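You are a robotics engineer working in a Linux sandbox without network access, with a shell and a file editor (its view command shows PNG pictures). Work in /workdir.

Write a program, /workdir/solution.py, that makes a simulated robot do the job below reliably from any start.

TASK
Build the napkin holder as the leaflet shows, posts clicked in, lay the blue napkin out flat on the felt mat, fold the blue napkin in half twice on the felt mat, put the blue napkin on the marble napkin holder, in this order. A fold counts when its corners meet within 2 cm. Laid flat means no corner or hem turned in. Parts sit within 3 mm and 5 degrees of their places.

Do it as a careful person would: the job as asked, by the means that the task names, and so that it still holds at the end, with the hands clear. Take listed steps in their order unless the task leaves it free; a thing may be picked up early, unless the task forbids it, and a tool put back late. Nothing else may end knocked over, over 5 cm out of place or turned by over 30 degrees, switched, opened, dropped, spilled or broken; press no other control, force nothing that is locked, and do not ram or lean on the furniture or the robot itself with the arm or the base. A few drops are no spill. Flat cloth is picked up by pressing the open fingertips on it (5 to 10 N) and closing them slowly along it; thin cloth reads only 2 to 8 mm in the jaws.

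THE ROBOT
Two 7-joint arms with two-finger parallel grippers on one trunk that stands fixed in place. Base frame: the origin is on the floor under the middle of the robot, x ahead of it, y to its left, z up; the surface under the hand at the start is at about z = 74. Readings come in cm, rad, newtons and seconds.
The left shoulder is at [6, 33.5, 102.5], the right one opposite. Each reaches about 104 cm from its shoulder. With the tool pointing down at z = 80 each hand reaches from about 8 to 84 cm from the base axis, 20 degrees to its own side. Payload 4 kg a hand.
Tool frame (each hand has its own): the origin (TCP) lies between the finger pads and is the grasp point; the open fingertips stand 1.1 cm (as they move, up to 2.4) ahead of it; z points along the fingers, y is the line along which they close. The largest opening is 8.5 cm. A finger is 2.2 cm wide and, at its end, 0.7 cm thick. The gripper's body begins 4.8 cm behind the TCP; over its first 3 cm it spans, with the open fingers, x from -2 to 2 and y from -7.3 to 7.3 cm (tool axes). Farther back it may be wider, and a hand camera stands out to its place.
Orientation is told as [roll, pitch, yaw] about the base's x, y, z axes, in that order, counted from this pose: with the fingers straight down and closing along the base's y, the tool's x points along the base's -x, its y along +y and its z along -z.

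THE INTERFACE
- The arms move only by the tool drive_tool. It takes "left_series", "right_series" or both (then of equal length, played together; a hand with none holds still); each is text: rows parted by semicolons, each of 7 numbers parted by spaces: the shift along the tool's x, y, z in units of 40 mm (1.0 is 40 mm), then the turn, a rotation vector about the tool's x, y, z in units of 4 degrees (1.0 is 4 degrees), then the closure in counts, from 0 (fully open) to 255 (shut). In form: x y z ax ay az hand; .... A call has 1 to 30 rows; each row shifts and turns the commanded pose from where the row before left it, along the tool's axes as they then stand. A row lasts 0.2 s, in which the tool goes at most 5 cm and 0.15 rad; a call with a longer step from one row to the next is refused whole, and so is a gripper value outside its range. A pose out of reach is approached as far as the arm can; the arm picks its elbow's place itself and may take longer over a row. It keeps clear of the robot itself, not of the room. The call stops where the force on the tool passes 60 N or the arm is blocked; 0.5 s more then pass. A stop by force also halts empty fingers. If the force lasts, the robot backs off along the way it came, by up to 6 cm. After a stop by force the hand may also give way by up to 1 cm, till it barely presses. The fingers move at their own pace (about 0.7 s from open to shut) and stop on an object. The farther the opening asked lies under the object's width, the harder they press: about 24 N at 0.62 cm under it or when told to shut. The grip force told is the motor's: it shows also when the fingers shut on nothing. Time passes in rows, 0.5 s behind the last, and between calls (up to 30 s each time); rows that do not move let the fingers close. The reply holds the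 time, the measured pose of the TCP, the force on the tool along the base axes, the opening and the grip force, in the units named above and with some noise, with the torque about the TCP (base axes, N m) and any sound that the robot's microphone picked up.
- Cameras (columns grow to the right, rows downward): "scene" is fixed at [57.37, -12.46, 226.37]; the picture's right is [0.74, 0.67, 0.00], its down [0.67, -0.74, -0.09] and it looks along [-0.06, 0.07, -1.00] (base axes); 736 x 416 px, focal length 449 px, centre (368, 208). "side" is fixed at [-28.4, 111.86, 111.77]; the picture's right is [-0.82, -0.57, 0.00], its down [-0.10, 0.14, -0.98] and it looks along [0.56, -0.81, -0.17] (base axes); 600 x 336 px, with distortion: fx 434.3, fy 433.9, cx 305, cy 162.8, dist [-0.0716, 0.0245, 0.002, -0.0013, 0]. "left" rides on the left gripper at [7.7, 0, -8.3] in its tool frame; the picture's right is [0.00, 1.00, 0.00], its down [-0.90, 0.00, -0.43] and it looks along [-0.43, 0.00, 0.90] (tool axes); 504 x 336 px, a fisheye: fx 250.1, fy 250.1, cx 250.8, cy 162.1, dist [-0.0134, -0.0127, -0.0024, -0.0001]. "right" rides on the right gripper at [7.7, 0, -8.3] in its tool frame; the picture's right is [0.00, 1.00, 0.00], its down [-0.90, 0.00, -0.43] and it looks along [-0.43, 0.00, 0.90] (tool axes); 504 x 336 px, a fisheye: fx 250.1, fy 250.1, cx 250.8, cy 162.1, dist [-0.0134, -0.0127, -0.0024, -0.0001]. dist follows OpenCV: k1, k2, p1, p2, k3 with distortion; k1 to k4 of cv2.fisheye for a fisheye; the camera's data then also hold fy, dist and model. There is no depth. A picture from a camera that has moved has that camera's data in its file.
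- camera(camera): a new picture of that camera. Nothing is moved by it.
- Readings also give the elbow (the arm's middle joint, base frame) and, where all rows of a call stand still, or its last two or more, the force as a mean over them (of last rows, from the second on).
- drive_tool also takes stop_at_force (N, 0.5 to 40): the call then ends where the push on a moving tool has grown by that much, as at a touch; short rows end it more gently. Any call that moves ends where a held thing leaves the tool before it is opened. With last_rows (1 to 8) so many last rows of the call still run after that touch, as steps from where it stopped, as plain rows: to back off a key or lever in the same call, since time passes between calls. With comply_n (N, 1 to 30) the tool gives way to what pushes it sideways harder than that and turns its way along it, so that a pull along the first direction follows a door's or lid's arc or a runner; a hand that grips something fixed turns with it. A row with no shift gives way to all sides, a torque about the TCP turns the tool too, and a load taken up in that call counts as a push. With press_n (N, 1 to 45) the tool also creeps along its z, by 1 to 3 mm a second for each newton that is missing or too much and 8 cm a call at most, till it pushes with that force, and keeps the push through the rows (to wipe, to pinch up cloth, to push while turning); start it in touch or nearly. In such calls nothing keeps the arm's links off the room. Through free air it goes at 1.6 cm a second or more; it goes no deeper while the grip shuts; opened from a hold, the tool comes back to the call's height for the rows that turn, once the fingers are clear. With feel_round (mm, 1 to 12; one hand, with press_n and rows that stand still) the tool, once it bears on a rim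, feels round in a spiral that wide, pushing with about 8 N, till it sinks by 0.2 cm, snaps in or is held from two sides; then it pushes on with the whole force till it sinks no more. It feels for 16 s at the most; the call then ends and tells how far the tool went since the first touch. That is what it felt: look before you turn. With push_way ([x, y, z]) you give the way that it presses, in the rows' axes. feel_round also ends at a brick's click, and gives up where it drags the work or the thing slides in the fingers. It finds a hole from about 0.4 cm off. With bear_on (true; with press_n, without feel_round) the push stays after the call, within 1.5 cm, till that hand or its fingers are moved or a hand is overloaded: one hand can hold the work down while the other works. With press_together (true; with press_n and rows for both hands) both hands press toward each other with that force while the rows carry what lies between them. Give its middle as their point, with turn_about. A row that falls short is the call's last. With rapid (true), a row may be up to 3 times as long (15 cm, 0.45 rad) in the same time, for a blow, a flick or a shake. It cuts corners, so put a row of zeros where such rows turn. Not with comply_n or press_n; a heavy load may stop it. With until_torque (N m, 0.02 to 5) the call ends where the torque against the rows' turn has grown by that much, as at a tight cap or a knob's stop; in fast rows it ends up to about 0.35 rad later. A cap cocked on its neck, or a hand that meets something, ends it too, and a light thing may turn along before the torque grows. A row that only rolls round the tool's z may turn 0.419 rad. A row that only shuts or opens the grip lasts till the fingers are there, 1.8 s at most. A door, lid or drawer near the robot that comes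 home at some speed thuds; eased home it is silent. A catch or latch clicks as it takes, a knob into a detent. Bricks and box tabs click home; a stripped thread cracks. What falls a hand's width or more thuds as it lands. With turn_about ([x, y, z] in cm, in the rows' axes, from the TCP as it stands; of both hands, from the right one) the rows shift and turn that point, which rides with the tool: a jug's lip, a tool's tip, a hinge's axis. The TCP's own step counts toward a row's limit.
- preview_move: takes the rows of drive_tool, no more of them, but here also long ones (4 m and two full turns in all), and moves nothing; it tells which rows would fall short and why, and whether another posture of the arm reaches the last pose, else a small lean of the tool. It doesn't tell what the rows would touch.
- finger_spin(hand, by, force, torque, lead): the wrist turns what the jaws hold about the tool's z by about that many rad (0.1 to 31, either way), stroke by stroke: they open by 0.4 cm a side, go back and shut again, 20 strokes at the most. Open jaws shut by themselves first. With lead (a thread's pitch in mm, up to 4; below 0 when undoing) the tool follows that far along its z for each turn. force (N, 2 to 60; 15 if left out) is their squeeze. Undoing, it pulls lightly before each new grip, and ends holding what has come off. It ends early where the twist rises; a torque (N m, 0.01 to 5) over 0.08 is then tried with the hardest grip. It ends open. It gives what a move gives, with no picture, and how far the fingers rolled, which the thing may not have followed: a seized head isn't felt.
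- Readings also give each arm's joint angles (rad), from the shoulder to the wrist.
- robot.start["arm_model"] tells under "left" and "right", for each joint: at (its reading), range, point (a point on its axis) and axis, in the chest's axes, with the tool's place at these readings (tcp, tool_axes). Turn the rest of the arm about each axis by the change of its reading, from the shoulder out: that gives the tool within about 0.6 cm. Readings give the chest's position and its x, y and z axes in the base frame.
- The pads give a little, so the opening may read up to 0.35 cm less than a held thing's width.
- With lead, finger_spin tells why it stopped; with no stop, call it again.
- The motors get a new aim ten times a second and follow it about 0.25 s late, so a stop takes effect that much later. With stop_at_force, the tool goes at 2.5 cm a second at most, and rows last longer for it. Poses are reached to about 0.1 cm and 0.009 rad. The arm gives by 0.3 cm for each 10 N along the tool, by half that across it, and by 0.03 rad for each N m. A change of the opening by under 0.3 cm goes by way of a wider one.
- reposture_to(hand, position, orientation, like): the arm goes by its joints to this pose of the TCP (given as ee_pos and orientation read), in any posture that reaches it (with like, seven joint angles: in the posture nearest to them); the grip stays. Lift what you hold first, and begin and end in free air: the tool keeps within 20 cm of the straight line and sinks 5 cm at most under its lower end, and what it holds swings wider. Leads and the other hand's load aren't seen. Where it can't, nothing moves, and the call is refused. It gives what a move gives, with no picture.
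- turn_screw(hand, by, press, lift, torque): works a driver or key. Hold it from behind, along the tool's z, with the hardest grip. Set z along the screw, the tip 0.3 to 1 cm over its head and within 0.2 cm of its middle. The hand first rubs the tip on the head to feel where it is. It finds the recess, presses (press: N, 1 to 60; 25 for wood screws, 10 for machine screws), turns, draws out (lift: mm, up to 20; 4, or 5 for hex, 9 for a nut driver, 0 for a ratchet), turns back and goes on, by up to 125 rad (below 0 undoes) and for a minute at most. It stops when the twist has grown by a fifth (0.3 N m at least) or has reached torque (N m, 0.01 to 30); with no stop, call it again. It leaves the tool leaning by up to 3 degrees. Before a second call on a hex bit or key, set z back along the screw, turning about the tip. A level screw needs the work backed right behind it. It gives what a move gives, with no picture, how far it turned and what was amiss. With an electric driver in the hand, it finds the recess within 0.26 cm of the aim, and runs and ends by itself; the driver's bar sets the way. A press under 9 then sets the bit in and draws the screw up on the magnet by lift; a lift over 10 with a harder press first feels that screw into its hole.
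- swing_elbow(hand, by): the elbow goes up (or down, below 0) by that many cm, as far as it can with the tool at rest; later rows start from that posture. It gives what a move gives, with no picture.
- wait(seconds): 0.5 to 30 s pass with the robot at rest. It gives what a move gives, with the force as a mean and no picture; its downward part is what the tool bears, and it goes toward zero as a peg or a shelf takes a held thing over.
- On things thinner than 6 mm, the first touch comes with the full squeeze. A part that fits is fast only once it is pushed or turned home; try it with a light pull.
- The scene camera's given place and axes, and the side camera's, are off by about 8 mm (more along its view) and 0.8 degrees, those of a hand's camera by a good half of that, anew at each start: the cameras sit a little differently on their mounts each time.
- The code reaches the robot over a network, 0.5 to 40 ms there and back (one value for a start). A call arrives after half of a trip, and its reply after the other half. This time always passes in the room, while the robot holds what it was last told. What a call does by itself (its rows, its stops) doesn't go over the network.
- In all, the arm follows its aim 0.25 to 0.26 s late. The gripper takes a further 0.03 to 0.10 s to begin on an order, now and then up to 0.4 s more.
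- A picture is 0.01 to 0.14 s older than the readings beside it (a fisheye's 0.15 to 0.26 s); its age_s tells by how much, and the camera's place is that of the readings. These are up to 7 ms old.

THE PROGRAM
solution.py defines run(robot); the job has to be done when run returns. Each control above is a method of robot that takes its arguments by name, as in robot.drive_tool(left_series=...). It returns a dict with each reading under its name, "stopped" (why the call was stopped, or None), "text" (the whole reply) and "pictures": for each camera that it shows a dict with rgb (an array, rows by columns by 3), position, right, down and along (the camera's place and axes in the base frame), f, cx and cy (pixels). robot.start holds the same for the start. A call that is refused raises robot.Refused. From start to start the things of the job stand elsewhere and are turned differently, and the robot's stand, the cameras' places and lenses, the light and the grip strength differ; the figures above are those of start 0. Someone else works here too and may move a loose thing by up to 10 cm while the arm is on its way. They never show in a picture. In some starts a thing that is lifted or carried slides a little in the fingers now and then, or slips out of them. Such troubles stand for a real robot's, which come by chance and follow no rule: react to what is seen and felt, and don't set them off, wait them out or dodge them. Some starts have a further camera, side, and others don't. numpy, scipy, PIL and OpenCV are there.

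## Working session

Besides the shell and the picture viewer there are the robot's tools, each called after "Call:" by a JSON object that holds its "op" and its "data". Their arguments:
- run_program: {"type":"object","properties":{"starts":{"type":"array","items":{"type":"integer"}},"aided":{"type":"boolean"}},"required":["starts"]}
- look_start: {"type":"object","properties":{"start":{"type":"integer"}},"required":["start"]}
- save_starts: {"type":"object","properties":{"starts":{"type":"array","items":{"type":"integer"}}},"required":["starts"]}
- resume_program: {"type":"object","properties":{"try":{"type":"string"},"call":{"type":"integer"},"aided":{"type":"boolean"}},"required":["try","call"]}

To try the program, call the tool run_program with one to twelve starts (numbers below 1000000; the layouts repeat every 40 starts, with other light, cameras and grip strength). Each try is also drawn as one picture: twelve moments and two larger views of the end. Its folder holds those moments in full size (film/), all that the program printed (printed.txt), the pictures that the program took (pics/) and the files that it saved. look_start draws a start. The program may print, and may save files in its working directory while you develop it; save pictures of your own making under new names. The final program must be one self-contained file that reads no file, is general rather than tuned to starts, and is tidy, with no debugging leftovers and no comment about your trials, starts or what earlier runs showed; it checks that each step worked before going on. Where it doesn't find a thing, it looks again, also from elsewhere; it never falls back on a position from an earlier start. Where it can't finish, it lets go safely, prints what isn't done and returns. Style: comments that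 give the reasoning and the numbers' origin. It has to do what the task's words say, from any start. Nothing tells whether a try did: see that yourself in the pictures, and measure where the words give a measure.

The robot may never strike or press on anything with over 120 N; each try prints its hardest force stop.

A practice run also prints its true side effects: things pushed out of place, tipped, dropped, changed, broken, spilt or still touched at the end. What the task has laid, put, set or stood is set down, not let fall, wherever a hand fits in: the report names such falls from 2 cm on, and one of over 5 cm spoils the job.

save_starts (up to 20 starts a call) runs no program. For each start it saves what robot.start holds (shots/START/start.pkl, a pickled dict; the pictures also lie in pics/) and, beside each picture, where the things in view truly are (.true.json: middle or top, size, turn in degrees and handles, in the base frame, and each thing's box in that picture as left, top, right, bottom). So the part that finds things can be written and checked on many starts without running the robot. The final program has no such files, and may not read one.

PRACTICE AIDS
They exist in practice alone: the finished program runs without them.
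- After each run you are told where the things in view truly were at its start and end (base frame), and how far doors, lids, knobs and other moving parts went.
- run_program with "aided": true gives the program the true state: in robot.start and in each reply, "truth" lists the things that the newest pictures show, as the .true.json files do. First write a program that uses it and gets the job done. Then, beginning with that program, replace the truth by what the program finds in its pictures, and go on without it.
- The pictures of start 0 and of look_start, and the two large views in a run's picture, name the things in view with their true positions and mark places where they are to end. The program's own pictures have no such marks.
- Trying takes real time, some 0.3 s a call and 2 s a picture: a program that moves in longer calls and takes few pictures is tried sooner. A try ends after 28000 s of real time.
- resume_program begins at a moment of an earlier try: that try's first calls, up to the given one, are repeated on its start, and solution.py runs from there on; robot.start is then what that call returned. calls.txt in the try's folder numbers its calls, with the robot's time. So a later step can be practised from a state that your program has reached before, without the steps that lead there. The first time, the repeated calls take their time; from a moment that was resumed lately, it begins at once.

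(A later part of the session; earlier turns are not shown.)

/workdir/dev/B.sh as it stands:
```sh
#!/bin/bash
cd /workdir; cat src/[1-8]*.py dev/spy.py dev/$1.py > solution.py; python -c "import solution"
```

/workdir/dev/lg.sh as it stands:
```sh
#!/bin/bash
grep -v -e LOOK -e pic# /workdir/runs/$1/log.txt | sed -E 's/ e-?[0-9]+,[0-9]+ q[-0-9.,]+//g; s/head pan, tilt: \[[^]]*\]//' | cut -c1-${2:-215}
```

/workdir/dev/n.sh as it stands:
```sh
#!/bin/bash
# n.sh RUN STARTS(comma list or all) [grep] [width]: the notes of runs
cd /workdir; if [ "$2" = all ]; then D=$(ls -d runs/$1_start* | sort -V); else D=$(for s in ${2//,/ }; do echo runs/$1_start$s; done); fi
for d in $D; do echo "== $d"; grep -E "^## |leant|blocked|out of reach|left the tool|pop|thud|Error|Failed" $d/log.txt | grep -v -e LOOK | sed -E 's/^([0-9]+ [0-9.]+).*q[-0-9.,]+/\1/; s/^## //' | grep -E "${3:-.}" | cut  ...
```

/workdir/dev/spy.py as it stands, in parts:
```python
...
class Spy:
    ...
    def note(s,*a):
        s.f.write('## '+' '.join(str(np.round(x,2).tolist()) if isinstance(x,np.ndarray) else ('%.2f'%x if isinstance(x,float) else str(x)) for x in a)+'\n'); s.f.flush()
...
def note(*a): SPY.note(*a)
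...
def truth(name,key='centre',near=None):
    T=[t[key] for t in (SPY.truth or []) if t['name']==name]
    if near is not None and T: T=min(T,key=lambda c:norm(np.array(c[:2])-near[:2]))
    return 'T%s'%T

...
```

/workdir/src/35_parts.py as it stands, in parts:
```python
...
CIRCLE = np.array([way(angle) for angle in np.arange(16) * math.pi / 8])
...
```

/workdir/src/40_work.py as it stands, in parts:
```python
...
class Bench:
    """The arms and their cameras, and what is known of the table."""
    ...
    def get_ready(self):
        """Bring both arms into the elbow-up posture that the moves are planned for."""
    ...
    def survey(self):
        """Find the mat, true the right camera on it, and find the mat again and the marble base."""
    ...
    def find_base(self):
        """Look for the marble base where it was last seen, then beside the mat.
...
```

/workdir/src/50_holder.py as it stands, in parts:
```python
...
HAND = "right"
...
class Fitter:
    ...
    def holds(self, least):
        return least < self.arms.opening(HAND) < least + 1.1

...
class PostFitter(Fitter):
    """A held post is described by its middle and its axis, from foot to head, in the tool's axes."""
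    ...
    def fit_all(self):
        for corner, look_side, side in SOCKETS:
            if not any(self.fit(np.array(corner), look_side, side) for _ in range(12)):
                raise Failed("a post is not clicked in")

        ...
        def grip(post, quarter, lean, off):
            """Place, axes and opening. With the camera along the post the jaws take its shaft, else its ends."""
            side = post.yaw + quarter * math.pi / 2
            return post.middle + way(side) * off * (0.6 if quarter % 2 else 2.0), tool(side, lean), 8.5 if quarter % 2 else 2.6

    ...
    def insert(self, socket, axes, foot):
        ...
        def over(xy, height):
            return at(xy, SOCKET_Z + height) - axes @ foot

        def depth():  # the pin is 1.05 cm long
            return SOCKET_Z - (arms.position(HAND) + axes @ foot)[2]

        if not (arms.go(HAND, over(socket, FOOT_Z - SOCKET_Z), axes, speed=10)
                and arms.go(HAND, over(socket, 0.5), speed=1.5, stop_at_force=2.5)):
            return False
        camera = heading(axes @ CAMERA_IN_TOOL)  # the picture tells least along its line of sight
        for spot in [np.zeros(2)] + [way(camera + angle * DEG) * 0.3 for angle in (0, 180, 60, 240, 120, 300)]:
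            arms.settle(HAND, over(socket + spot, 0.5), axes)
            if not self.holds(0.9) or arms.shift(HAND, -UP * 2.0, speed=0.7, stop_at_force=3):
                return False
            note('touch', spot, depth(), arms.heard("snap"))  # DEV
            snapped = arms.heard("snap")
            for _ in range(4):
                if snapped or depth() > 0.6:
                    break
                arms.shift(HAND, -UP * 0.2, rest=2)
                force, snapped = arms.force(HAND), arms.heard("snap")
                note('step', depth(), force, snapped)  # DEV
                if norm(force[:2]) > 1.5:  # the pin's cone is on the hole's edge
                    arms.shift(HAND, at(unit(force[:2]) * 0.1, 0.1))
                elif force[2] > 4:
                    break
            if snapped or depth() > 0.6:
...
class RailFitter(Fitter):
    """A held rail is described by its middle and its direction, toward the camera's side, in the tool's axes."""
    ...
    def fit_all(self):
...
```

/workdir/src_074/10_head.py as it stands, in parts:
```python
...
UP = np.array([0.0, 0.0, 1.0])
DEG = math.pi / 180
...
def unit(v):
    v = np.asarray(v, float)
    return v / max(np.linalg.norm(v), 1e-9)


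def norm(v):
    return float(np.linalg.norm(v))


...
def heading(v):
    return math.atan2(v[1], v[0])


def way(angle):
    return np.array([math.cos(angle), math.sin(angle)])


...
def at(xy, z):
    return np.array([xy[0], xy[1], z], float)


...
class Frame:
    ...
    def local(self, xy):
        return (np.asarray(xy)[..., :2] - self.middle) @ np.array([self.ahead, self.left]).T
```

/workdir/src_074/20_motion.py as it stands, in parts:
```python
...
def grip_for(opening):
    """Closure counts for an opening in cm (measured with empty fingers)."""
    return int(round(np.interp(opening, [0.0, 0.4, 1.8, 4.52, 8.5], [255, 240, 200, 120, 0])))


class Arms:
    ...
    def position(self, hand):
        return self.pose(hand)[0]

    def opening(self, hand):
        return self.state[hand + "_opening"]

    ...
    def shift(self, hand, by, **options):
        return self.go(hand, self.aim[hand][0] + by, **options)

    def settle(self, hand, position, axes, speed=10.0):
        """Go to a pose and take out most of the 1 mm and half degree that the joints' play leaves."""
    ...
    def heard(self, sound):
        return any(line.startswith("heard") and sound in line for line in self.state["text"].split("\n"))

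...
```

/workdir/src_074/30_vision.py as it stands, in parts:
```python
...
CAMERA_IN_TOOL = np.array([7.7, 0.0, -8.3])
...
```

Call:
{"op": "run_program", "data": {"starts": [1,4,6,8,9,10,12,21,41,48,49,50], "aided": true}}

```text
start 1: the program ran to its end; ended at 326 s after 253 calls; force stops 0; side effects: none; picture: runs/075_start1/film.png
truly, at the start (base frame, cm): brass rail middle [63.0, -22.7, 75.0], turned -171.0 degrees; brass rail middle [56.7, -2.1, 75.0], turned -150.0 degrees; brass post middle [78.1, -34.2, 78.3], turned 89.0 degrees; brass post middle [78.0, -39.7, 78.3], turned 89.0 degrees; brass post middle [77.9, -45.2, 78.3], turned 89.0 degrees; brass post middle [77.9, -50.7, 78.3], turned 89.0 degrees; blue napkin middle [71.1, 32.0, 75.9], its own corners [[64.8, 30.7, 74.3], [72.5, 20.6, 74.2], [68.6, 38.1, 77.1], [67.8, 43.5, 74.1]], 19% lying open; felt mat top [62.8, -3.0, 74.5], turned -90.0 degrees; marble napkin holder top [58.5, -40.0, 75.5], turned -90.0 degrees; napkin holder middle [58.5, -40.0, 75.4], turned -90.0 degrees; post block middle [78.0, -42.4, 74.8], turned -1.0 degrees; napkin holder leaflet middle [92.9, -33.1, 87.3], turned -93.0 degrees
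truly, at the end (base frame, cm): brass rail middle [58.5, -51.7, 82.3], turned -180.0 degrees; brass rail middle [58.5, -28.4, 82.3], turned 180.0 degrees; brass post middle [46.8, -51.7, 79.5], turned 23.0 degrees; brass post middle [46.8, -28.3, 79.5], turned 23.0 degrees; brass post middle [70.2, -28.3, 79.5], turned 89.0 degrees; brass post middle [70.2, -51.7, 79.5], turned 89.0 degrees; blue napkin middle [71.1, 32.0, 75.9], its own corners [[64.8, 30.7, 74.3], [72.5, 20.6, 74.2], [68.6, 38.1, 77.1], [67.8, 43.5, 74.1]], 19% lying open; felt mat top [62.8, -3.0, 74.5], turned -90.0 degrees; marble napkin holder top [58.5, -40.0, 75.5], turned -90.0 degrees; napkin holder middle [58.5, -40.0, 75.4], turned -90.0 degrees; post block middle [78.0, -42.4, 74.8], turned -1.0 degrees; napkin holder leaflet middle [92.9, -33.1, 87.3], turned -93.0 degrees
clock 326.1

start 4: the program ran to its end; ended at 340 s after 271 calls; force stops 0; side effects: none; picture: runs/075_start4/film.png
truly, at the start (base frame, cm): brass rail middle [57.3, -23.8, 75.0], turned 2.0 degrees; brass rail middle [57.3, -14.6, 75.0], turned 161.0 degrees; brass post middle [74.6, -33.6, 78.3], turned 79.0 degrees; brass post middle [73.6, -39.0, 78.3], turned 79.0 degrees; brass post middle [72.6, -44.4, 78.3], turned 79.0 degrees; brass post middle [71.5, -49.8, 78.3], turned 79.0 degrees; blue napkin middle [63.5, 27.9, 76.2], its own corners [[55.0, 27.9, 74.2], [63.0, 17.1, 74.2], [60.7, 24.8, 78.6], [60.0, 41.9, 74.1]], 19% lying open; felt mat top [57.8, -8.0, 74.5], turned -90.0 degrees; marble napkin holder top [53.5, -45.0, 75.5], turned -90.0 degrees; napkin holder middle [53.5, -45.0, 75.4], turned -90.0 degrees; post block middle [73.1, -41.7, 74.8], turned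 -11.0 degrees; napkin holder leaflet middle [89.1, -41.0, 87.3], turned -90.0 degrees
truly, at the end (base frame, cm): brass rail middle [53.5, -56.7, 82.3], turned 0.0 degrees; brass rail middle [53.5, -33.3, 82.3], turned 180.0 degrees; brass post middle [41.8, -56.7, 79.5], turned 14.0 degrees; brass post middle [41.8, -33.3, 79.5], turned 15.0 degrees; brass post middle [65.2, -33.3, 79.5], turned 80.0 degrees; brass post middle [65.2, -56.7, 79.5], turned 80.0 degrees; blue napkin middle [63.5, 27.9, 76.2], its own corners [[55.0, 27.9, 74.2], [63.0, 17.1, 74.2], [60.7, 24.8, 78.6], [60.0, 41.9, 74.1]], 19% lying open; felt mat top [57.8, -8.0, 74.5], turned -90.0 degrees; marble napkin holder top [53.5, -45.0, 75.5], turned -90.0 degrees; napkin holder middle [53.5, -45.0, 75.4], turned -90.0 degrees; post block middle [73.0, -41.7, 74.8], turned -10.0 degrees; brass band middle [56.0, 64.0, 74.6], turned -90.0 degrees; napkin holder leaflet middle [89.1, -41.0, 87.3], turned -90.0 degrees
clock 339.7

start 6: the program ran to its end; ended at 422 s after 333 calls; force stops 0; side effects: none; picture: runs/075_start6/film.png
truly, at the start (base frame, cm): brass rail middle [43.4, -24.2, 75.0], turned -1.0 degrees; brass rail middle [42.9, -9.9, 75.0], turned -50.0 degrees; brass post middle [65.9, -36.2, 78.3], turned 89.0 degrees; brass post middle [65.8, -41.7, 78.3], turned 89.0 degrees; brass post middle [65.7, -47.2, 78.3], turned 89.0 degrees; brass post middle [65.6, -52.7, 78.3], turned 89.0 degrees; blue napkin middle [51.4, 28.9, 76.0], its own corners [[43.2, 29.2, 74.5], [53.3, 18.9, 74.1], [56.5, 37.4, 75.0], [44.7, 38.9, 74.1]], 20% lying open; felt mat top [47.8, -8.0, 74.5], turned -90.0 degrees; marble napkin holder top [43.5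, -45.0, 75.5], turned -90.0 degrees; napkin holder middle [43.5, -45.0, 75.4], turned -90.0 degrees; post block middle [65.7, -44.4, 74.8], turned -1.0 degrees; napkin holder leaflet middle [79.1, -41.0, 87.3], turned -90.0 degrees
truly, at the end (base frame, cm): brass rail middle [43.6, -56.7, 82.3], turned 0.0 degrees; brass rail middle [43.6, -33.3, 82.3], turned 0.0 degrees; brass post middle [31.8, -56.7, 79.5], turned 22.0 degrees; brass post middle [31.8, -33.3, 79.5], turned 23.0 degrees; brass post middle [55.2, -33.3, 79.5], turned 88.0 degrees; brass post middle [55.2, -56.7, 79.5], turned 89.0 degrees; blue napkin middle [51.4, 28.9, 76.0], its own corners [[43.2, 29.2, 74.5], [53.3, 18.9, 74.1], [56.5, 37.4, 75.0], [44.7, 38.9, 74.1]], 20% lying open; felt mat top [47.8, -8.0, 74.5], turned -90.0 degrees; marble napkin holder top [43.5, -45.0, 75.5], turned -90.0 degrees; napkin holder middle [43.5, -45.0, 75.4], turned -90.0 degrees; post block middle [65.5, -44.7, 74.8], turned -1.0 degrees; brass band middle [46.0, 64.0, 74.6], turned -90.0 degrees; short barrel middle [57.0, 64.0, 75.4], turned -90.0 degrees; napkin holder leaflet middle [79.1, -41.0, 87.3], turned -90.0 degrees; ring burr middle [45.0, 73.0, 74.7], turned -90.0 degrees
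clock 422.0

start 8: the program ran to its end; ended at 418 s after 323 calls; force stops 0; side effects: none; picture: runs/075_start8/film.png
truly, at the start (base frame, cm): brass rail middle [52.6, -2.5, 75.0], turned 12.0 degrees; brass rail middle [56.8, -17.2, 75.0], turned -20.0 degrees; brass post middle [67.8, -34.0, 78.3], turned 86.0 degrees; brass post middle [67.4, -39.5, 78.3], turned 86.0 degrees; brass post middle [67.1, -45.0, 78.3], turned 86.0 degrees; brass post middle [66.8, -50.5, 78.3], turned 86.0 degrees; blue napkin middle [61.5, 29.7, 76.1], its own corners [[52.9, 30.5, 74.1], [60.0, 18.9, 74.2], [66.3, 38.6, 74.5], [57.4, 39.7, 74.1]], 22% lying open; felt mat top [52.8, -3.0, 74.5], turned -90.0 degrees; marble napkin holder top [48.5, -40.0, 75.5], turned -90.0 degrees; napkin holder middle [48.5, -40.0, 75.4], turned -90.0 degrees; post block middle [67.3, -42.2, 74.8], turned -4.0 degrees; napkin holder leaflet middle [83.3, -35.9, 87.3], turned -92.0 degrees
truly, at the end (base frame, cm): brass rail middle [48.5, -28.2, 82.3], turned 0.0 degrees; brass rail middle [48.5, -51.7, 82.3], turned 0.0 degrees; brass post middle [36.8, -51.7, 79.5], turned 21.0 degrees; brass post middle [36.8, -28.3, 79.5], turned 21.0 degrees; brass post middle [60.2, -28.3, 79.5], turned 87.0 degrees; brass post middle [60.2, -51.7, 79.5], turned 86.0 degrees; blue napkin middle [61.5, 29.7, 76.1], its own corners [[52.9, 30.5, 74.1], [60.0, 18.9, 74.2], [66.3, 38.6, 74.5], [57.4, 39.7, 74.1]], 22% lying open; felt mat top [52.8, -3.0, 74.5], turned -90.0 degrees; marble napkin holder top [48.5, -40.0, 75.5], turned -90.0 degrees; napkin holder middle [48.5, -40.0, 75.4], turned -90.0 degrees; post block middle [67.1, -42.3, 74.8], turned -3.0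 degrees; brass band middle [51.0, 69.0, 74.6], turned -90.0 degrees; napkin holder leaflet middle [83.3, -35.9, 87.3], turned -92.0 degrees
clock 418.3

start 9: the program ran to its end; ended at 371 s after 289 calls; force stops 0; side effects: none; picture: runs/075_start9/film.png
truly, at the start (base frame, cm): brass rail middle [48.5, -28.2, 75.0], turned -3.0 degrees; brass rail middle [46.5, -16.7, 75.0], turned 146.0 degrees; brass post middle [67.6, -37.7, 78.3], turned 93.0 degrees; brass post middle [67.9, -43.2, 78.3], turned 93.0 degrees; brass post middle [68.2, -48.7, 78.3], turned 93.0 degrees; brass post middle [68.5, -54.2, 78.3], turned 93.0 degrees; blue napkin middle [53.1, 22.3, 76.4], its own corners [[45.7, 23.0, 74.2], [51.2, 11.6, 74.1], [48.1, 22.0, 78.6], [52.6, 36.0, 74.1]], 18% lying open; felt mat top [52.8, -13.0, 74.5], turned -90.0 degrees; marble napkin holder top [48.5, -50.0, 75.5], turned -90.0 degrees; napkin holder middle [48.5, -50.0, 75.4], turned -90.0 degrees
truly, at the end (base frame, cm): brass rail middle [48.5, -61.7, 82.3], turned 0.0 degrees; brass rail middle [48.5, -38.4, 82.3], turned -180.0 degrees; brass post middle [36.8, -61.7, 79.5], turned 28.0 degrees; brass post middle [36.8, -38.3, 79.5], turned 28.0 degrees; brass post middle [60.2, -38.3, 79.5], turned 93.0 degrees; brass post middle [60.2, -61.7, 79.5], turned 93.0 degrees; blue napkin middle [53.1, 22.3, 76.4], its own corners [[45.7, 23.0, 74.2], [51.2, 11.6, 74.1], [48.1, 22.0, 78.6], [52.6, 36.0, 74.1]], 18% lying open; felt mat top [52.8, -13.0, 74.5], turned -90.0 degrees; marble napkin holder top [48.5, -50.0, 75.5], turned -90.0 degrees; napkin holder middle [48.5, -50.0, 75.4], turned -90.0 degrees; post block middle [67.9, -46.0,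 74.8], turned 3.0 degrees; brass band middle [51.0, 59.0, 74.6], turned -90.0 degrees; ring burr middle [50.0, 68.0, 74.7], turned -90.0 degrees; short barrel middle [62.0, 59.0, 75.4], turned -90.0 degrees; napkin holder leaflet middle [84.5, -43.4, 87.3], turned -92.0 degrees; shaft guide middle [58.0, 68.0, 74.4], turned -90.0 degrees
clock 370.9

start 10: the program ran to its end; ended at 341 s after 263 calls; force stops 0; side effects: none; picture: runs/075_start10/film.png
truly, at the start (base frame, cm): brass rail middle [54.5, -15.4, 75.0], turned -167.0 degrees; brass rail middle [47.3, -2.5, 75.0], turned 169.0 degrees; brass post middle [66.3, -35.1, 78.3], turned 93.0 degrees; brass post middle [66.5, -40.6, 78.3], turned 93.0 degrees; brass post middle [66.8, -46.1, 78.3], turned 93.0 degrees; brass post middle [67.1, -51.5, 78.3], turned 93.0 degrees; blue napkin middle [55.6, 31.6, 76.6], its own corners [[47.2, 33.3, 74.2], [53.1, 20.4, 74.5], [50.4, 27.6, 77.7], [56.3, 43.7, 74.1]], 18% lying open; felt mat top [52.8, -3.0, 74.5], turned -90.0 degrees; marble napkin holder top [48.5, -40.0, 75.5], turned -90.0 degrees; napkin holder middle [48.5, -40.0, 75.4], turned -90.0 degrees; post block middle [66.7, -43.3, 74.8], turned 3.0 degrees; napkin holder leaflet middle [84.5, -34.9, 87.3], turned -88.0 degrees
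truly, at the end (base frame, cm): brass rail middle [48.4, -51.7, 82.3], turned -180.0 degrees; brass rail middle [48.5, -28.3, 82.3], turned -180.0 degrees; brass post middle [36.8, -51.7, 79.5], turned 28.0 degrees; brass post middle [36.8, -28.3, 79.5], turned 27.0 degrees; brass post middle [60.2, -28.3, 79.5], turned 93.0 degrees; brass post middle [60.2, -51.7, 79.5], turned 81.0 degrees; blue napkin middle [55.6, 31.6, 76.6], its own corners [[47.2, 33.3, 74.2], [53.1, 20.4, 74.5], [50.4, 27.6, 77.7], [56.3, 43.7, 74.1]], 18% lying open; felt mat top [52.8, -3.0, 74.5], turned -90.0 degrees; marble napkin holder top [48.5, -40.0, 75.5], turned -90.0 degrees; napkin holder middle [48.5, -40.0, 75.4], turned -90.0 degrees; post block middle [66.8, -43.1, 74.8], turned 3.0 degrees; brass band middle [51.0, 69.0, 74.6], turned -90.0 degrees; napkin holder leaflet middle [84.5, -34.9, 87.3], turned -88.0 degrees
clock 341.1

start 12: the program ran to its end; ended at 431 s after 306 calls; force stops 0; side effects: none; picture: runs/075_start12/film.png
truly, at the start (base frame, cm): brass rail middle [67.1, -19.4, 75.0], turned -1.0 degrees; brass rail middle [63.9, -8.0, 75.0], turned -8.0 degrees; brass post middle [76.7, -32.1, 78.3], turned 95.0 degrees; brass post middle [77.2, -37.6, 78.3], turned 95.0 degrees; brass post middle [77.7, -43.1, 78.3], turned 95.0 degrees; brass post middle [78.1, -48.5, 78.3], turned 95.0 degrees; blue napkin middle [67.6, 29.9, 75.9], its own corners [[59.8, 29.9, 74.3], [66.8, 19.0, 74.2], [68.4, 38.5, 76.7], [65.8, 42.3, 74.1]], 20% lying open; felt mat top [62.8, -8.0, 74.5], turned -90.0 degrees; marble napkin holder top [58.5, -45.0, 75.5], turned -90.0 degrees; napkin holder middle [58.5, -45.0, 75.4], turned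 -90.0 degrees
truly, at the end (base frame, cm): brass rail middle [58.6, -56.7, 82.3], turned 0.0 degrees; brass rail middle [58.5, -33.3, 82.3], turned 0.0 degrees; brass post middle [46.8, -56.7, 79.5], turned 30.0 degrees; brass post middle [46.8, -33.3, 79.5], turned 16.0 degrees; brass post middle [70.2, -33.3, 79.5], turned 99.0 degrees; brass post middle [70.2, -56.7, 79.5], turned 89.0 degrees; blue napkin middle [67.6, 29.9, 75.9], its own corners [[59.8, 29.9, 74.3], [66.8, 19.0, 74.2], [68.4, 38.5, 76.7], [65.8, 42.3, 74.1]], 20% lying open; felt mat top [62.8, -8.0, 74.5], turned -90.0 degrees; marble napkin holder top [58.5, -45.0, 75.5], turned -90.0 degrees; napkin holder middle [58.5, -45.0, 75.4], turned -90.0 degrees; post block middle [78.6, -40.2, 74.8], turned 10.0 degrees; napkin holder leaflet middle [94.4, -41.0, 87.3], turned -91.0 degrees; brass band middle [61.0, 64.0, 74.6], turned -90.0 degrees
clock 431.3

start 21: the program ran to its end; ended at 337 s after 257 calls; force stops 0; side effects: none; picture: runs/075_start21/film.png
truly, at the start (base frame, cm): brass rail middle [52.8, -30.9, 75.0], turned 5.0 degrees; brass rail middle [56.4, -22.2, 75.0], turned 170.0 degrees; brass post middle [68.1, -39.4, 78.3], turned 88.0 degrees; brass post middle [67.9, -44.9, 78.3], turned 88.0 degrees; brass post middle [67.7, -50.4, 78.3], turned 88.0 degrees; brass post middle [67.6, -55.9, 78.3], turned 88.0 degrees; blue napkin middle [59.1, 21.4, 76.0], its own corners [[51.4, 22.0, 74.8], [59.8, 10.2, 74.1], [64.8, 18.3, 75.5], [55.4, 34.1, 74.2]], 20% lying open; felt mat top [52.8, -13.0, 74.5], turned -90.0 degrees; marble napkin holder top [48.5, -50.0, 75.5], turned -90.0 degrees; napkin holder middle [48.5, -50.0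, 75.4], turned -90.0 degrees; post block middle [67.8, -47.6, 74.8], turned -2.0 degrees; napkin holder leaflet middle [83.5, -44.1, 87.3], turned -90.0 degrees
truly, at the end (base frame, cm): brass rail middle [48.4, -61.7, 82.3], turned 0.0 degrees; brass rail middle [48.5, -38.2, 82.3], turned -180.0 degrees; brass post middle [36.8, -61.7, 79.5], turned 23.0 degrees; brass post middle [36.8, -38.3, 79.5], turned 21.0 degrees; brass post middle [60.2, -38.3, 79.5], turned 88.0 degrees; brass post middle [60.2, -61.7, 79.5], turned 88.0 degrees; blue napkin middle [59.1, 21.4, 76.0], its own corners [[51.4, 22.0, 74.8], [59.8, 10.2, 74.1], [64.8, 18.3, 75.5], [55.4, 34.1, 74.2]], 20% lying open; felt mat top [52.8, -13.0, 74.5], turned -90.0 degrees; marble napkin holder top [48.5, -50.0, 75.5], turned -90.0 degrees; napkin holder middle [48.5, -50.0, 75.4], turned -90.0 degrees; post block middle [67.6, -47.7, 74.8], turned -1.0 degrees; brass band middle [51.0, 59.0, 74.6], turned -90.0 degrees; ring burr middle [50.0, 68.0, 74.7], turned -90.0 degrees; short barrel middle [62.0, 59.0, 75.4], turned -90.0 degrees; napkin holder leaflet middle [83.5, -44.1, 87.3], turned -90.0 degrees; shaft guide middle [58.0, 68.0, 74.4], turned -90.0 degrees
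clock 337.0

start 41: the program ran to its end; ended at 319 s after 254 calls; force stops 0; side effects: none; picture: runs/075_start41/film.png
truly, at the start (base frame, cm): brass rail middle [63.0, -22.7, 75.0], turned -171.0 degrees; brass rail middle [56.7, -2.0, 75.0], turned -150.0 degrees; brass post middle [78.1, -34.2, 78.3], turned 89.0 degrees; brass post middle [78.0, -39.7, 78.3], turned 89.0 degrees; brass post middle [78.0, -45.2, 78.3], turned 89.0 degrees; brass post middle [77.9, -50.7, 78.3], turned 89.0 degrees; blue napkin middle [71.1, 32.0, 75.9], its own corners [[64.8, 30.7, 74.3], [72.5, 20.6, 74.2], [68.6, 38.1, 77.1], [67.8, 43.6, 74.1]], 19% lying open; felt mat top [62.8, -3.0, 74.5], turned -90.0 degrees; marble napkin holder top [58.5, -40.0, 75.5], turned -90.0 degrees; napkin holder middle [58.5, -40.0, 75.4], turned -90.0 degrees
truly, at the end (base frame, cm): brass rail middle [58.6, -51.7, 82.3], turned 180.0 degrees; brass rail middle [58.5, -28.4, 82.3], turned -180.0 degrees; brass post middle [46.8, -51.7, 79.5], turned 24.0 degrees; brass post middle [46.8, -28.3, 79.5], turned 24.0 degrees; brass post middle [70.2, -28.3, 79.5], turned 89.0 degrees; brass post middle [70.2, -51.7, 79.5], turned 89.0 degrees; blue napkin middle [71.1, 32.0, 75.9], its own corners [[64.8, 30.7, 74.3], [72.5, 20.6, 74.2], [68.6, 38.1, 77.1], [67.8, 43.6, 74.1]], 19% lying open; felt mat top [62.8, -3.0, 74.5], turned -90.0 degrees; marble napkin holder top [58.5, -40.0, 75.5], turned -90.0 degrees; napkin holder middle [58.5, -40.0, 75.4], turned -90.0 degrees; post block middle [78.0, -42.4, 74.8], turned -1.0 degrees; napkin holder leaflet middle [92.9, -33.1, 87.3], turned -93.0 degrees
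clock 319.4

start 48: the program ran to its end; ended at 311 s after 244 calls; force stops 0; side effects: none; picture: runs/075_start48/film.png
truly, at the start (base frame, cm): brass rail middle [52.6, -2.5, 75.0], turned 12.0 degrees; brass rail middle [56.8, -17.2, 75.0], turned -20.0 degrees; brass post middle [67.8, -34.0, 78.3], turned 86.0 degrees; brass post middle [67.4, -39.5, 78.3], turned 86.0 degrees; brass post middle [67.1, -45.0, 78.3], turned 86.0 degrees; brass post middle [66.8, -50.5, 78.3], turned 86.0 degrees; blue napkin middle [61.5, 29.7, 76.1], its own corners [[52.9, 30.5, 74.1], [60.0, 18.9, 74.2], [66.3, 38.6, 74.5], [57.4, 39.7, 74.1]], 22% lying open; felt mat top [52.8, -3.0, 74.5], turned -90.0 degrees; marble napkin holder top [48.5, -40.0, 75.5], turned -90.0 degrees; napkin holder middle [48.5, -40.0, 75.4], turned -90.0 degrees; post block middle [67.3, -42.2, 74.8], turned -4.0 degrees; napkin holder leaflet middle [83.3, -35.9, 87.3], turned -92.0 degrees
truly, at the end (base frame, cm): brass rail middle [48.5, -28.3, 82.3], turned 0.0 degrees; brass rail middle [48.5, -51.6, 82.3], turned 0.0 degrees; brass post middle [36.8, -51.7, 79.5], turned 20.0 degrees; brass post middle [36.8, -28.3, 79.5], turned 21.0 degrees; brass post middle [60.2, -28.3, 79.5], turned 86.0 degrees; brass post middle [60.2, -51.7, 79.5], turned 86.0 degrees; blue napkin middle [61.5, 29.7, 76.1], its own corners [[52.9, 30.5, 74.1], [60.0, 18.9, 74.2], [66.3, 38.6, 74.5], [57.4, 39.7, 74.1]], 22% lying open; felt mat top [52.8, -3.0, 74.5], turned -90.0 degrees; marble napkin holder top [48.5, -40.0, 75.5], turned -90.0 degrees; napkin holder middle [48.5, -40.0, 75.4], turned -90.0 degrees; post block middle [67.3, -42.3, 74.8], turned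 -4.0 degrees; brass band middle [51.0, 69.0, 74.6], turned -90.0 degrees; napkin holder leaflet middle [83.3, -35.9, 87.3], turned -92.0 degrees
clock 311.2

start 49: the program ran to its end; ended at 315 s after 247 calls; force stops 0; side effects: none; picture: runs/075_start49/film.png
truly, at the start (base frame, cm): brass rail middle [48.5, -28.2, 75.0], turned -3.0 degrees; brass rail middle [46.5, -16.7, 75.0], turned 146.0 degrees; brass post middle [67.6, -37.7, 78.3], turned 93.0 degrees; brass post middle [67.9, -43.2, 78.3], turned 93.0 degrees; brass post middle [68.2, -48.7, 78.3], turned 93.0 degrees; brass post middle [68.5, -54.2, 78.3], turned 93.0 degrees; blue napkin middle [53.1, 22.3, 76.4], its own corners [[45.7, 23.0, 74.2], [51.2, 11.6, 74.1], [48.1, 22.0, 78.6], [52.6, 36.0, 74.1]], 18% lying open; felt mat top [52.8, -13.0, 74.5], turned -90.0 degrees; marble napkin holder top [48.5, -50.0, 75.5], turned -90.0 degrees; napkin holder middle [48.5, -50.0, 75.4], turned -90.0 degrees; post block middle [68.1, -46.0, 74.8], turned 3.0 degrees; napkin holder leaflet middle [84.5, -43.4, 87.3], turned -92.0 degrees
truly, at the end (base frame, cm): brass rail middle [48.4, -61.7, 82.3], turned 0.0 degrees; brass rail middle [48.5, -38.2, 82.3], turned -180.0 degrees; brass post middle [36.8, -61.7, 79.5], turned 27.0 degrees; brass post middle [36.8, -38.3, 79.5], turned 27.0 degrees; brass post middle [60.2, -38.3, 79.5], turned 93.0 degrees; brass post middle [60.2, -61.7, 79.5], turned 93.0 degrees; blue napkin middle [53.1, 22.3, 76.4], its own corners [[45.7, 23.0, 74.2], [51.2, 11.6, 74.1], [48.1, 22.0, 78.6], [52.6, 36.0, 74.1]], 18% lying open; felt mat top [52.8, -13.0, 74.5], turned -90.0 degrees; marble napkin holder top [48.5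, -50.0, 75.5], turned -90.0 degrees; napkin holder middle [48.5, -50.0, 75.4], turned -90.0 degrees; post block middle [68.1, -45.9, 74.8], turned 3.0 degrees; brass band middle [51.0, 59.0, 74.6], turned -90.0 degrees; ring burr middle [50.0, 68.0, 74.7], turned -90.0 degrees; short barrel middle [62.0, 59.0, 75.4], turned -90.0 degrees; napkin holder leaflet middle [84.5, -43.4, 87.3], turned -92.0 degrees; shaft guide middle [58.0, 68.0, 74.4], turned -90.0 degrees
clock 315.1

start 50: the program ran to its end; ended at 324 s after 246 calls; force stops 0; side effects: none; picture: runs/075_start50/film.png
truly, at the start (base frame, cm): brass rail middle [54.5, -15.4, 75.0], turned -167.0 degrees; brass rail middle [47.3, -2.5, 75.0], turned 169.0 degrees; brass post middle [66.3, -35.1, 78.3], turned 93.0 degrees; brass post middle [66.5, -40.6, 78.3], turned 93.0 degrees; brass post middle [66.8, -46.1, 78.3], turned 93.0 degrees; brass post middle [67.1, -51.5, 78.3], turned 93.0 degrees; blue napkin middle [55.6, 31.6, 76.6], its own corners [[47.2, 33.3, 74.2], [53.1, 20.4, 74.5], [50.4, 27.6, 77.7], [56.3, 43.7, 74.1]], 18% lying open; felt mat top [52.8, -3.0, 74.5], turned -90.0 degrees; marble napkin holder top [48.5, -40.0, 75.5], turned -90.0 degrees; napkin holder middle [48.5, -40.0, 75.4], turned -90.0 degrees; post block middle [66.7, -43.3, 74.8], turned 3.0 degrees; napkin holder leaflet middle [84.5, -34.9, 87.3], turned -88.0 degrees
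truly, at the end (base frame, cm): brass rail middle [48.5, -51.7, 82.3], turned -180.0 degrees; brass rail middle [48.5, -28.3, 82.3], turned -180.0 degrees; brass post middle [36.8, -51.7, 79.5], turned 28.0 degrees; brass post middle [36.8, -28.3, 79.5], turned 27.0 degrees; brass post middle [60.2, -28.3, 79.5], turned 92.0 degrees; brass post middle [60.2, -51.7, 79.5], turned 93.0 degrees; blue napkin middle [55.6, 31.6, 76.6], its own corners [[47.2, 33.3, 74.2], [53.1, 20.4, 74.5], [50.4, 27.6, 77.7], [56.3, 43.7, 74.1]], 18% lying open; felt mat top [52.8, -3.0, 74.5], turned -90.0 degrees; marble napkin holder top [48.5, -40.0, 75.5], turned -90.0 degrees; napkin holder middle [48.5, -40.0, 75.4], turned -90.0 degrees; post block middle [66.8, -43.2, 74.8], turned 3.0 degrees; brass band middle [51.0, 69.0, 74.6], turned -90.0 degrees; napkin holder leaflet middle [84.5, -34.9, 87.3], turned -88.0 degrees
clock 323.9
```

```bash
cd /workdir; for s in 1 4 6 8 9 10 12 21 41 48 49 50; do echo -n "$s: "; grep -E "^## (touch|step|pushed|INSERT False|ON|TOP|LYING|GRIP|FALLEN|OVER)|left the tool|thud" runs/075_start$s/log.txt | sed -E 's/.*(left the tool).*/DROP/; s/.*thud.*/THUD/; s/^## touch \[0.0, 0.0\]/t0/; s/^## touch \[[^]]*\]/tN/; s/^## step ([-0-9.]+).*/s\1/; s/ T\[.*//; s/^## //; s/ (True|False)$//; s/pushed /p/; s/ON True /ON/; s/^(LYING|OVER|FALLEN|GRIP).*/\1/' | tr '\n' ' '; echo; done | cut -c1-420
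```

```text
1: t0 0.32 s0.35 s0.56 s0.55 s0.80 p1.02 t0 0.22 s0.22 s0.39 s0.48 s0.71 p1.10 t0 0.38 s0.42 s0.60 s0.72 p1.07 t0 0.19 s0.19 s0.38 s0.33 s0.73 p1.06 ON0.02 TOP 82.72 ON-0.00 TOP 82.73 
4: t0 -0.04 s-0.04 s-0.04 s-0.04 tN 0.79 p1.04 t0 -0.09 s-0.09 s-0.08 s-0.08 tN 0.11 s0.13 s0.43 s0.51 s0.69 p1.03 t0 0.31 s0.35 s0.65 p1.12 t0 0.26 s0.25 s0.46 s0.47 s0.71 p1.01 ON0.11 TOP 82.75 ON0.18 TOP 82.74 
6: t0 -0.06 s-0.05 s-0.05 tN -0.05 s-0.04 s-0.04 s-0.04 tN -0.06 s-0.06 tN -0.06 s-0.05 s-0.05 tN -0.04 s-0.04 tN -0.05 s-0.05 tN 0.33 s0.42 s0.48 s0.65 p1.04 t0 -0.00 s0.16 s0.36 s0.51 s0.63 p1.01 t0 0.26 s0.29 s0.59 s0.74 p1.04 t0 0.24 s0.25 s0.49 s0.51 s0.61 p1.04 ON0.03 TOP 82.73 OVER TOP 82.74 ON0.00 TOP 82.74 
8: t0 0.00 s0.00 s0.00 s0.00 tN 0.12 s0.21 s0.35 s0.58 s0.81 p1.09 t0 1.09 DROP LYING GRIP DROP LYING t0 0.48 s0.64 s0.76 p1.19 t0 0.01 s0.11 s0.26 s0.32 s0.53 tN -0.01 s0.12 s0.16 s0.22 s0.61 p1.07 ON0.02 TOP 82.73 ON0.00 TOP 82.75 
9: t0 0.39 s0.38 s0.55 s0.77 p1.15 t0 1.11 t0 0.30 s0.23 s0.52 s0.78 p1.07 t0 0.35 s0.34 s0.35 s0.69 p1.14 ON0.00 TOP 82.73 OVER TOP 82.74 ON0.02 TOP 82.75 
10: t0 -0.08 s-0.07 s-0.07 s-0.07 tN 0.53 s0.71 p1.02 t0 0.25 s0.42 s0.61 s0.65 p1.04 t0 0.24 s0.25 s0.55 s0.70 p1.04 t0 0.11 s0.12 s0.12 s0.12 tN 0.43 s0.65 p1.20 ON0.12 TOP 82.74 ON-0.00 TOP 82.75 
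12: t0 0.20 s0.20 s0.54 s0.60 p1.08 DROP LYING GRIP LYING GRIP t0 0.46 s0.54 s0.71 p1.20 t0 0.93 p1.05 t0 0.05 s0.05 s0.15 s0.21 s0.64 p1.06 ON0.20 TOP 82.74 ON0.02 TOP 82.73 
21: t0 0.12 s0.11 s0.24 s0.46 s0.56 tN 0.29 s0.36 s0.41 s0.62 p1.03 t0 0.43 s0.50 s0.61 p1.24 t0 0.15 s0.15 s0.43 s0.70 p0.95 t0 0.02 s0.06 s0.11 s0.52 s0.42 tN 0.89 p1.04 ON0.01 TOP 82.74 ON0.02 TOP 82.74 
41: t0 0.20 s0.27 s0.34 s0.59 s0.68 p1.11 t0 0.32 s0.35 s0.54 s0.76 p1.04 t0 1.02 p1.11 t0 0.39 s0.42 s0.48 s0.75 p1.07 ON0.01 TOP 82.73 ON0.01 TOP 82.75 
48: t0 0.34 s0.34 s0.46 s0.66 p1.19 t0 0.41 s0.54 s0.74 p1.15 t0 0.32 s0.58 s0.79 p1.13 t0 0.31 s0.36 s0.68 s0.73 p1.16 ON0.03 TOP 82.75 ON-0.00 TOP 82.74 
49: t0 0.13 s0.22 s0.33 s0.37 s0.62 p1.12 t0 1.06 p1.15 t0 0.39 s0.39 s0.43 s0.70 p1.21 t0 0.29 s0.29 s0.43 s0.67 p1.16 ON-0.00 TOP 82.76 ON0.02 TOP 82.74 
50: t0 0.14 s0.16 s0.19 s0.26 s0.64 p1.03 t0 0.35 s0.40 s0.54 s0.77 p1.18 t0 0.31 s0.42 s0.71 p1.05 t0 0.29 s0.30 s0.59 s0.77 p1.07 ON0.02 TOP 82.76 ON0.01 TOP 82.76 
```

```bash
cd /workdir && dev/n.sh 075 6 "CAL|HELD|SOCKET|touch|step|INSERT" 110 | head -32; for s in 4 8 10 21 12; do dev/n.sh 075 $s "HELD|SOCKET|INSERT" 110 | head -4; done; dev/n.sh 075 6,9 "RAILS|CLOSE|EYE|ON|OVER|HEADS" 170 | tail -32
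```

```text
== runs/075_start6
CAL right [-0.06, 0.38, 0.68] [0.02, -0.16, -0.53] 1.23
HELD [38.11, -50.31, 82.53] [-0.01, -0.0, 1.0] T[38.3, -50.2, 82.5]
SOCKET [31.61, -56.82] [31.71, -56.81]
touch [0.0, 0.0] -0.06 False
step -0.05 [-0.2, 0.5, 3.0] False
step -0.05 [-0.8, 0.6, 9.9] False
touch [0.15, 0.26] -0.05 False
step -0.04 [-0.1, -1.0, 2.4] False
step -0.04 [-1.4, 0.8, 7.5] False
step -0.04 [-0.6, 1.1, 9.9] False
touch [-0.15, -0.26] -0.06 False
step -0.06 [-0.4, 0.1, 5.5] False
touch [-0.15, 0.26] -0.06 False
step -0.05 [-1.8, 2.4, 6.2] False
step -0.05 [-0.4, 0.4, 8.7] False
touch [0.15, -0.26] -0.04 False
step -0.04 [-0.5, 0.5, 5.7] False
touch [-0.3, -0.0] -0.05 False
step -0.05 [-0.9, 0.4, 5.1] False
touch [0.3, 0.0] 0.33 False
step 0.42 [2.0, 1.1, 1.1] False
step 0.48 [2.7, 1.2, 1.2] False
step 0.65 [-0.2, 0.8, -0.1] False
INSERT True T[31.8, -56.7, 79.5]
HELD [38.34, -40.07, 82.55] [0.01, 0.01, 1.0] T[38.4, -40.1, 82.4]
SOCKET [31.52, -33.34] [31.61, -33.41]
touch [0.0, 0.0] -0.00 False
step 0.16 [3.1, 0.1, 2.6] False
step 0.36 [2.6, 0.8, 0.3] False
step 0.51 [2.0, -0.5, -0.2] False
step 0.63 [-0.5, 1.0, -0.6] False
== runs/075_start4
HELD [48.57, -50.39, 82.47] [-0.0, -0.0, 1.0] T[48.7, -50.3, 82.4]
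SOCKET [41.76, -56.98] [41.97, -57.01]
INSERT True T[41.8, -56.7, 79.5]
== runs/075_start8
HELD [43.28, -45.06, 82.53] [0.01, 0.0, 1.0] T[43.3, -45.0, 82.5]
SOCKET [36.57, -51.79] [36.74, -51.58]
INSERT True T[36.8, -51.7, 79.5]
== runs/075_start10
HELD [43.81, -45.11, 82.57] [0.0, 0.0, 1.0] T[43.7, -45.0, 82.5]
SOCKET [36.79, -51.82] [36.95, -51.78]
INSERT True T[36.8, -51.7, 79.5]
== runs/075_start21
HELD [43.8, -55.29, 82.79] [-0.01, 0.01, 1.0] T[43.8, -55.2, 82.7]
SOCKET [36.7, -61.88] [36.94, -61.83]
INSERT True T[36.8, -61.7, 79.5]
== runs/075_start12
HELD [53.55, -50.05, 82.52] [0.0, -0.0, 1.0] T[53.5, -50.0, 82.5]
SOCKET [46.94, -56.77] [47.04, -56.85]
INSERT True T[46.8, -56.7, 79.5]
ON True 0.03 T[43.6, -56.7, 82.3]
HEADS [31.68, -33.37] [55.15, -33.34] ['T[31.8, -33.3, 79.5]', 'T[55.2, -33.3, 79.5]']
RAILS [[42.79, -10.08]] T[[43.6, -56.7, 82.3], [42.9, -9.9, 75.0]]
CLOSE [[42.76, -10.06]] T[42.9, -9.9, 75.0]
OVER [([46.1, -57.1, 81.8], [1.0, 0.0, 0.0])] T[[43.6, -56.7, 82.3], [49.6, -15.0, 75.0]]
HEADS [31.69, -33.35] [55.15, -33.32] ['T[31.8, -33.3, 79.5]', 'T[55.2, -33.3, 79.5]']
RAILS [[49.46, -14.98]] T[[43.6, -56.7, 82.3], [49.6, -15.0, 75.0]]
CLOSE [[49.53, -15.09]] T[49.6, -15.0, 75.0]
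EYE [54.99, -36.96, 85.13] [55.19, -36.89, 85.13] FAR [55.11, -33.27] [55.15, -33.32] T[43.4, -36.9, 85.1]
ON True 0.00 T[43.6, -33.3, 82.3]
DONE 333 422.00 T[[43.6, -56.7, 82.3], [43.6, -33.3, 82.3]] T[[31.8, -56.7, 79.5], [31.8, -33.3, 79.5], [55.2, -33.3, 79.5], [55.2, -56.7, 79.5]]
== runs/075_start9
CLOSE [[67.68, -37.75]] T[67.6, -37.7, 78.3]
CLOSE [[67.97, -43.28]] T[67.9, -43.2, 78.3]
CLOSE [[68.22, -48.76]] T[68.2, -48.7, 78.3]
CLOSE [[68.42, -54.25]] T[68.4, -54.2, 78.3]
POSTSDONE 171 216.60
HEADS [36.86, -61.82] [60.26, -61.8] ['T[36.8, -61.7, 79.6]', 'T[60.2, -61.7, 79.5]']
RAILS [[48.47, -28.37], [46.45, -16.81]] T[[48.5, -28.2, 75.0], [46.5, -16.7, 75.0]]
CLOSE [[48.59, -28.34]] T[48.5, -28.2, 75.0]
EYE [60.12, -58.37, 85.22] [60.14, -58.28, 85.22] FAR [60.23, -61.75] [60.26, -61.8] T[48.3, -58.3, 85.2]
ON True 0.00 T[48.5, -61.7, 82.3]
HEADS [36.93, -38.39] [60.36, -38.37] ['T[36.8, -38.3, 79.5]', 'T[60.2, -38.3, 79.5]']
RAILS [[46.46, -16.78]] T[[48.5, -61.7, 82.3], [46.5, -16.7, 75.0]]
CLOSE [[46.55, -16.75]] T[46.5, -16.7, 75.0]
OVER [([48.4, -62.0, 82.1], [1.0, 0.01, 0.02])] T[[48.5, -61.7, 82.3], [41.1, -16.2, 75.0]]
HEADS [36.92, -38.36] [60.35, -38.37] ['T[36.8, -38.3, 79.5]', 'T[60.2, -38.3, 79.5]']
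RAILS [[41.08, -16.24]] T[[48.5, -61.7, 82.3], [41.1, -16.2, 75.0]]
CLOSE [[41.2, -16.24]] T[41.1, -16.2, 75.0]
EYE [60.22, -41.8, 85.18] [60.17, -41.73, 85.18] FAR [60.31, -38.35] [60.35, -38.37] T[48.4, -41.7, 85.2]
ON True 0.02 T[48.5, -38.4, 82.3]
DONE 289 370.90 T[[48.5, -61.7, 82.3], [48.5, -38.4, 82.3]] T[[36.8, -61.7, 79.5], [36.8, -38.3, 79.5], [60.2, -38.3, 79.5], [60.2, -61.7, 79.5]]
```

```bash
cd /workdir && python - <<'E'
s=open('src/50_holder.py').read()
old=s[s.index("        camera = heading(axes @ CAMERA_IN_TOOL)"):s.index("            if snapped or depth() > 0.6:\n                if not snapped:")]
new='''        # The pin's cone finds the hole from 0.2 cm off.
        for spot in [np.zeros(2)] + [way(k * 60 * DEG) * 0.3 for k in (0, 3, 1, 4, 2, 5)] + list(CIRCLE[1::2] * 0.55):
            arms.settle(HAND, over(socket + spot, 0.5), axes)
            if not self.holds(0.9) or arms.shift(HAND, -UP * 2.0, speed=0.7, stop_at_force=3):
                return False
            note('touch', spot, depth(), arms.heard("snap"))  # DEV
            snapped = arms.heard("snap")
            for _ in range(8):
                if snapped or depth() > 0.6:
                    break
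                arms.shift(HAND, -UP * 0.2, rest=2)
                force, snapped = arms.force(HAND), arms.heard("snap")
                note('step', depth(), force, snapped)  # DEV
                if norm(force[:2]) > max(1.5, 0.55 * force[2]):  # the cone is on the hole's edge
                    arms.shift(HAND, at(unit(force[:2]) * 0.1, 0.1))
                elif force[2] > 4:  # the tip is on the flat rim
                    break
'''
s=s.replace(old,new)
open('src/50_holder.py','w').write(s)
E
cat > dev/m12.py <<'E'

LIMIT=1100
def main(robot):
    import random
    rng=random.Random(int(abs(robot.start['right_ee_pos'][0]*1000+robot.start['left_ft_force'][0]*77+robot.start['right_joint angles'][0]*1e4)))
    b=Bench(robot); b.get_ready(); b.survey(); arms=b.arms
    real=arms.play; st=dict(left=0,count=None,lo=0,hi=9)
    def play(paths,still_held=None,**o):
        held=HAND in paths and arms.grip[HAND]==255 and 0.5<arms.opening(HAND)<7.9 and paths[HAND][-1][2]==255
        if not held: st['count']=None
        elif st['count'] is None: st['count']=rng.randint(st['lo'],st['hi']) if st['left'] and rng.random()<0.6 else -1
        if held and st['count']>=0:
            st['count']-=1
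            if st['count']<0 and 'press_n' not in o:
                st['left']-=1; P=paths[HAND]; k=rng.randint(1,len(P))
                if real({HAND:P[:k]},**o):
                    note('FORCED DROP at',arms.position(HAND),b.holder.local(arms.position(HAND)))
                    p,a=arms.aim[HAND]; real({HAND:[(p,a,grip_for(arms.opening(HAND)+1.5))]*2+[(p,a,255)]*4})
                return False
        return real(paths,still_held,**o)
    arms.play=play
    try:
        st.update(left=2,lo=0,hi=7); PostFitter(b).fit_all(); note('POSTSDONE',robot.n,arms.state['clock'])
        st.update(left=2,lo=1,hi=4); RailFitter(b).fit_all()
    except Failed as e: note('Failed',e); print('Failed',e)
    b.find_base(); note('DONE',robot.n,b.arms.state['clock'],truth('brass rail'),truth('brass post')); print('clock',b.arms.state['clock'])
E
dev/B.sh m12
```

```text
(no output)
```

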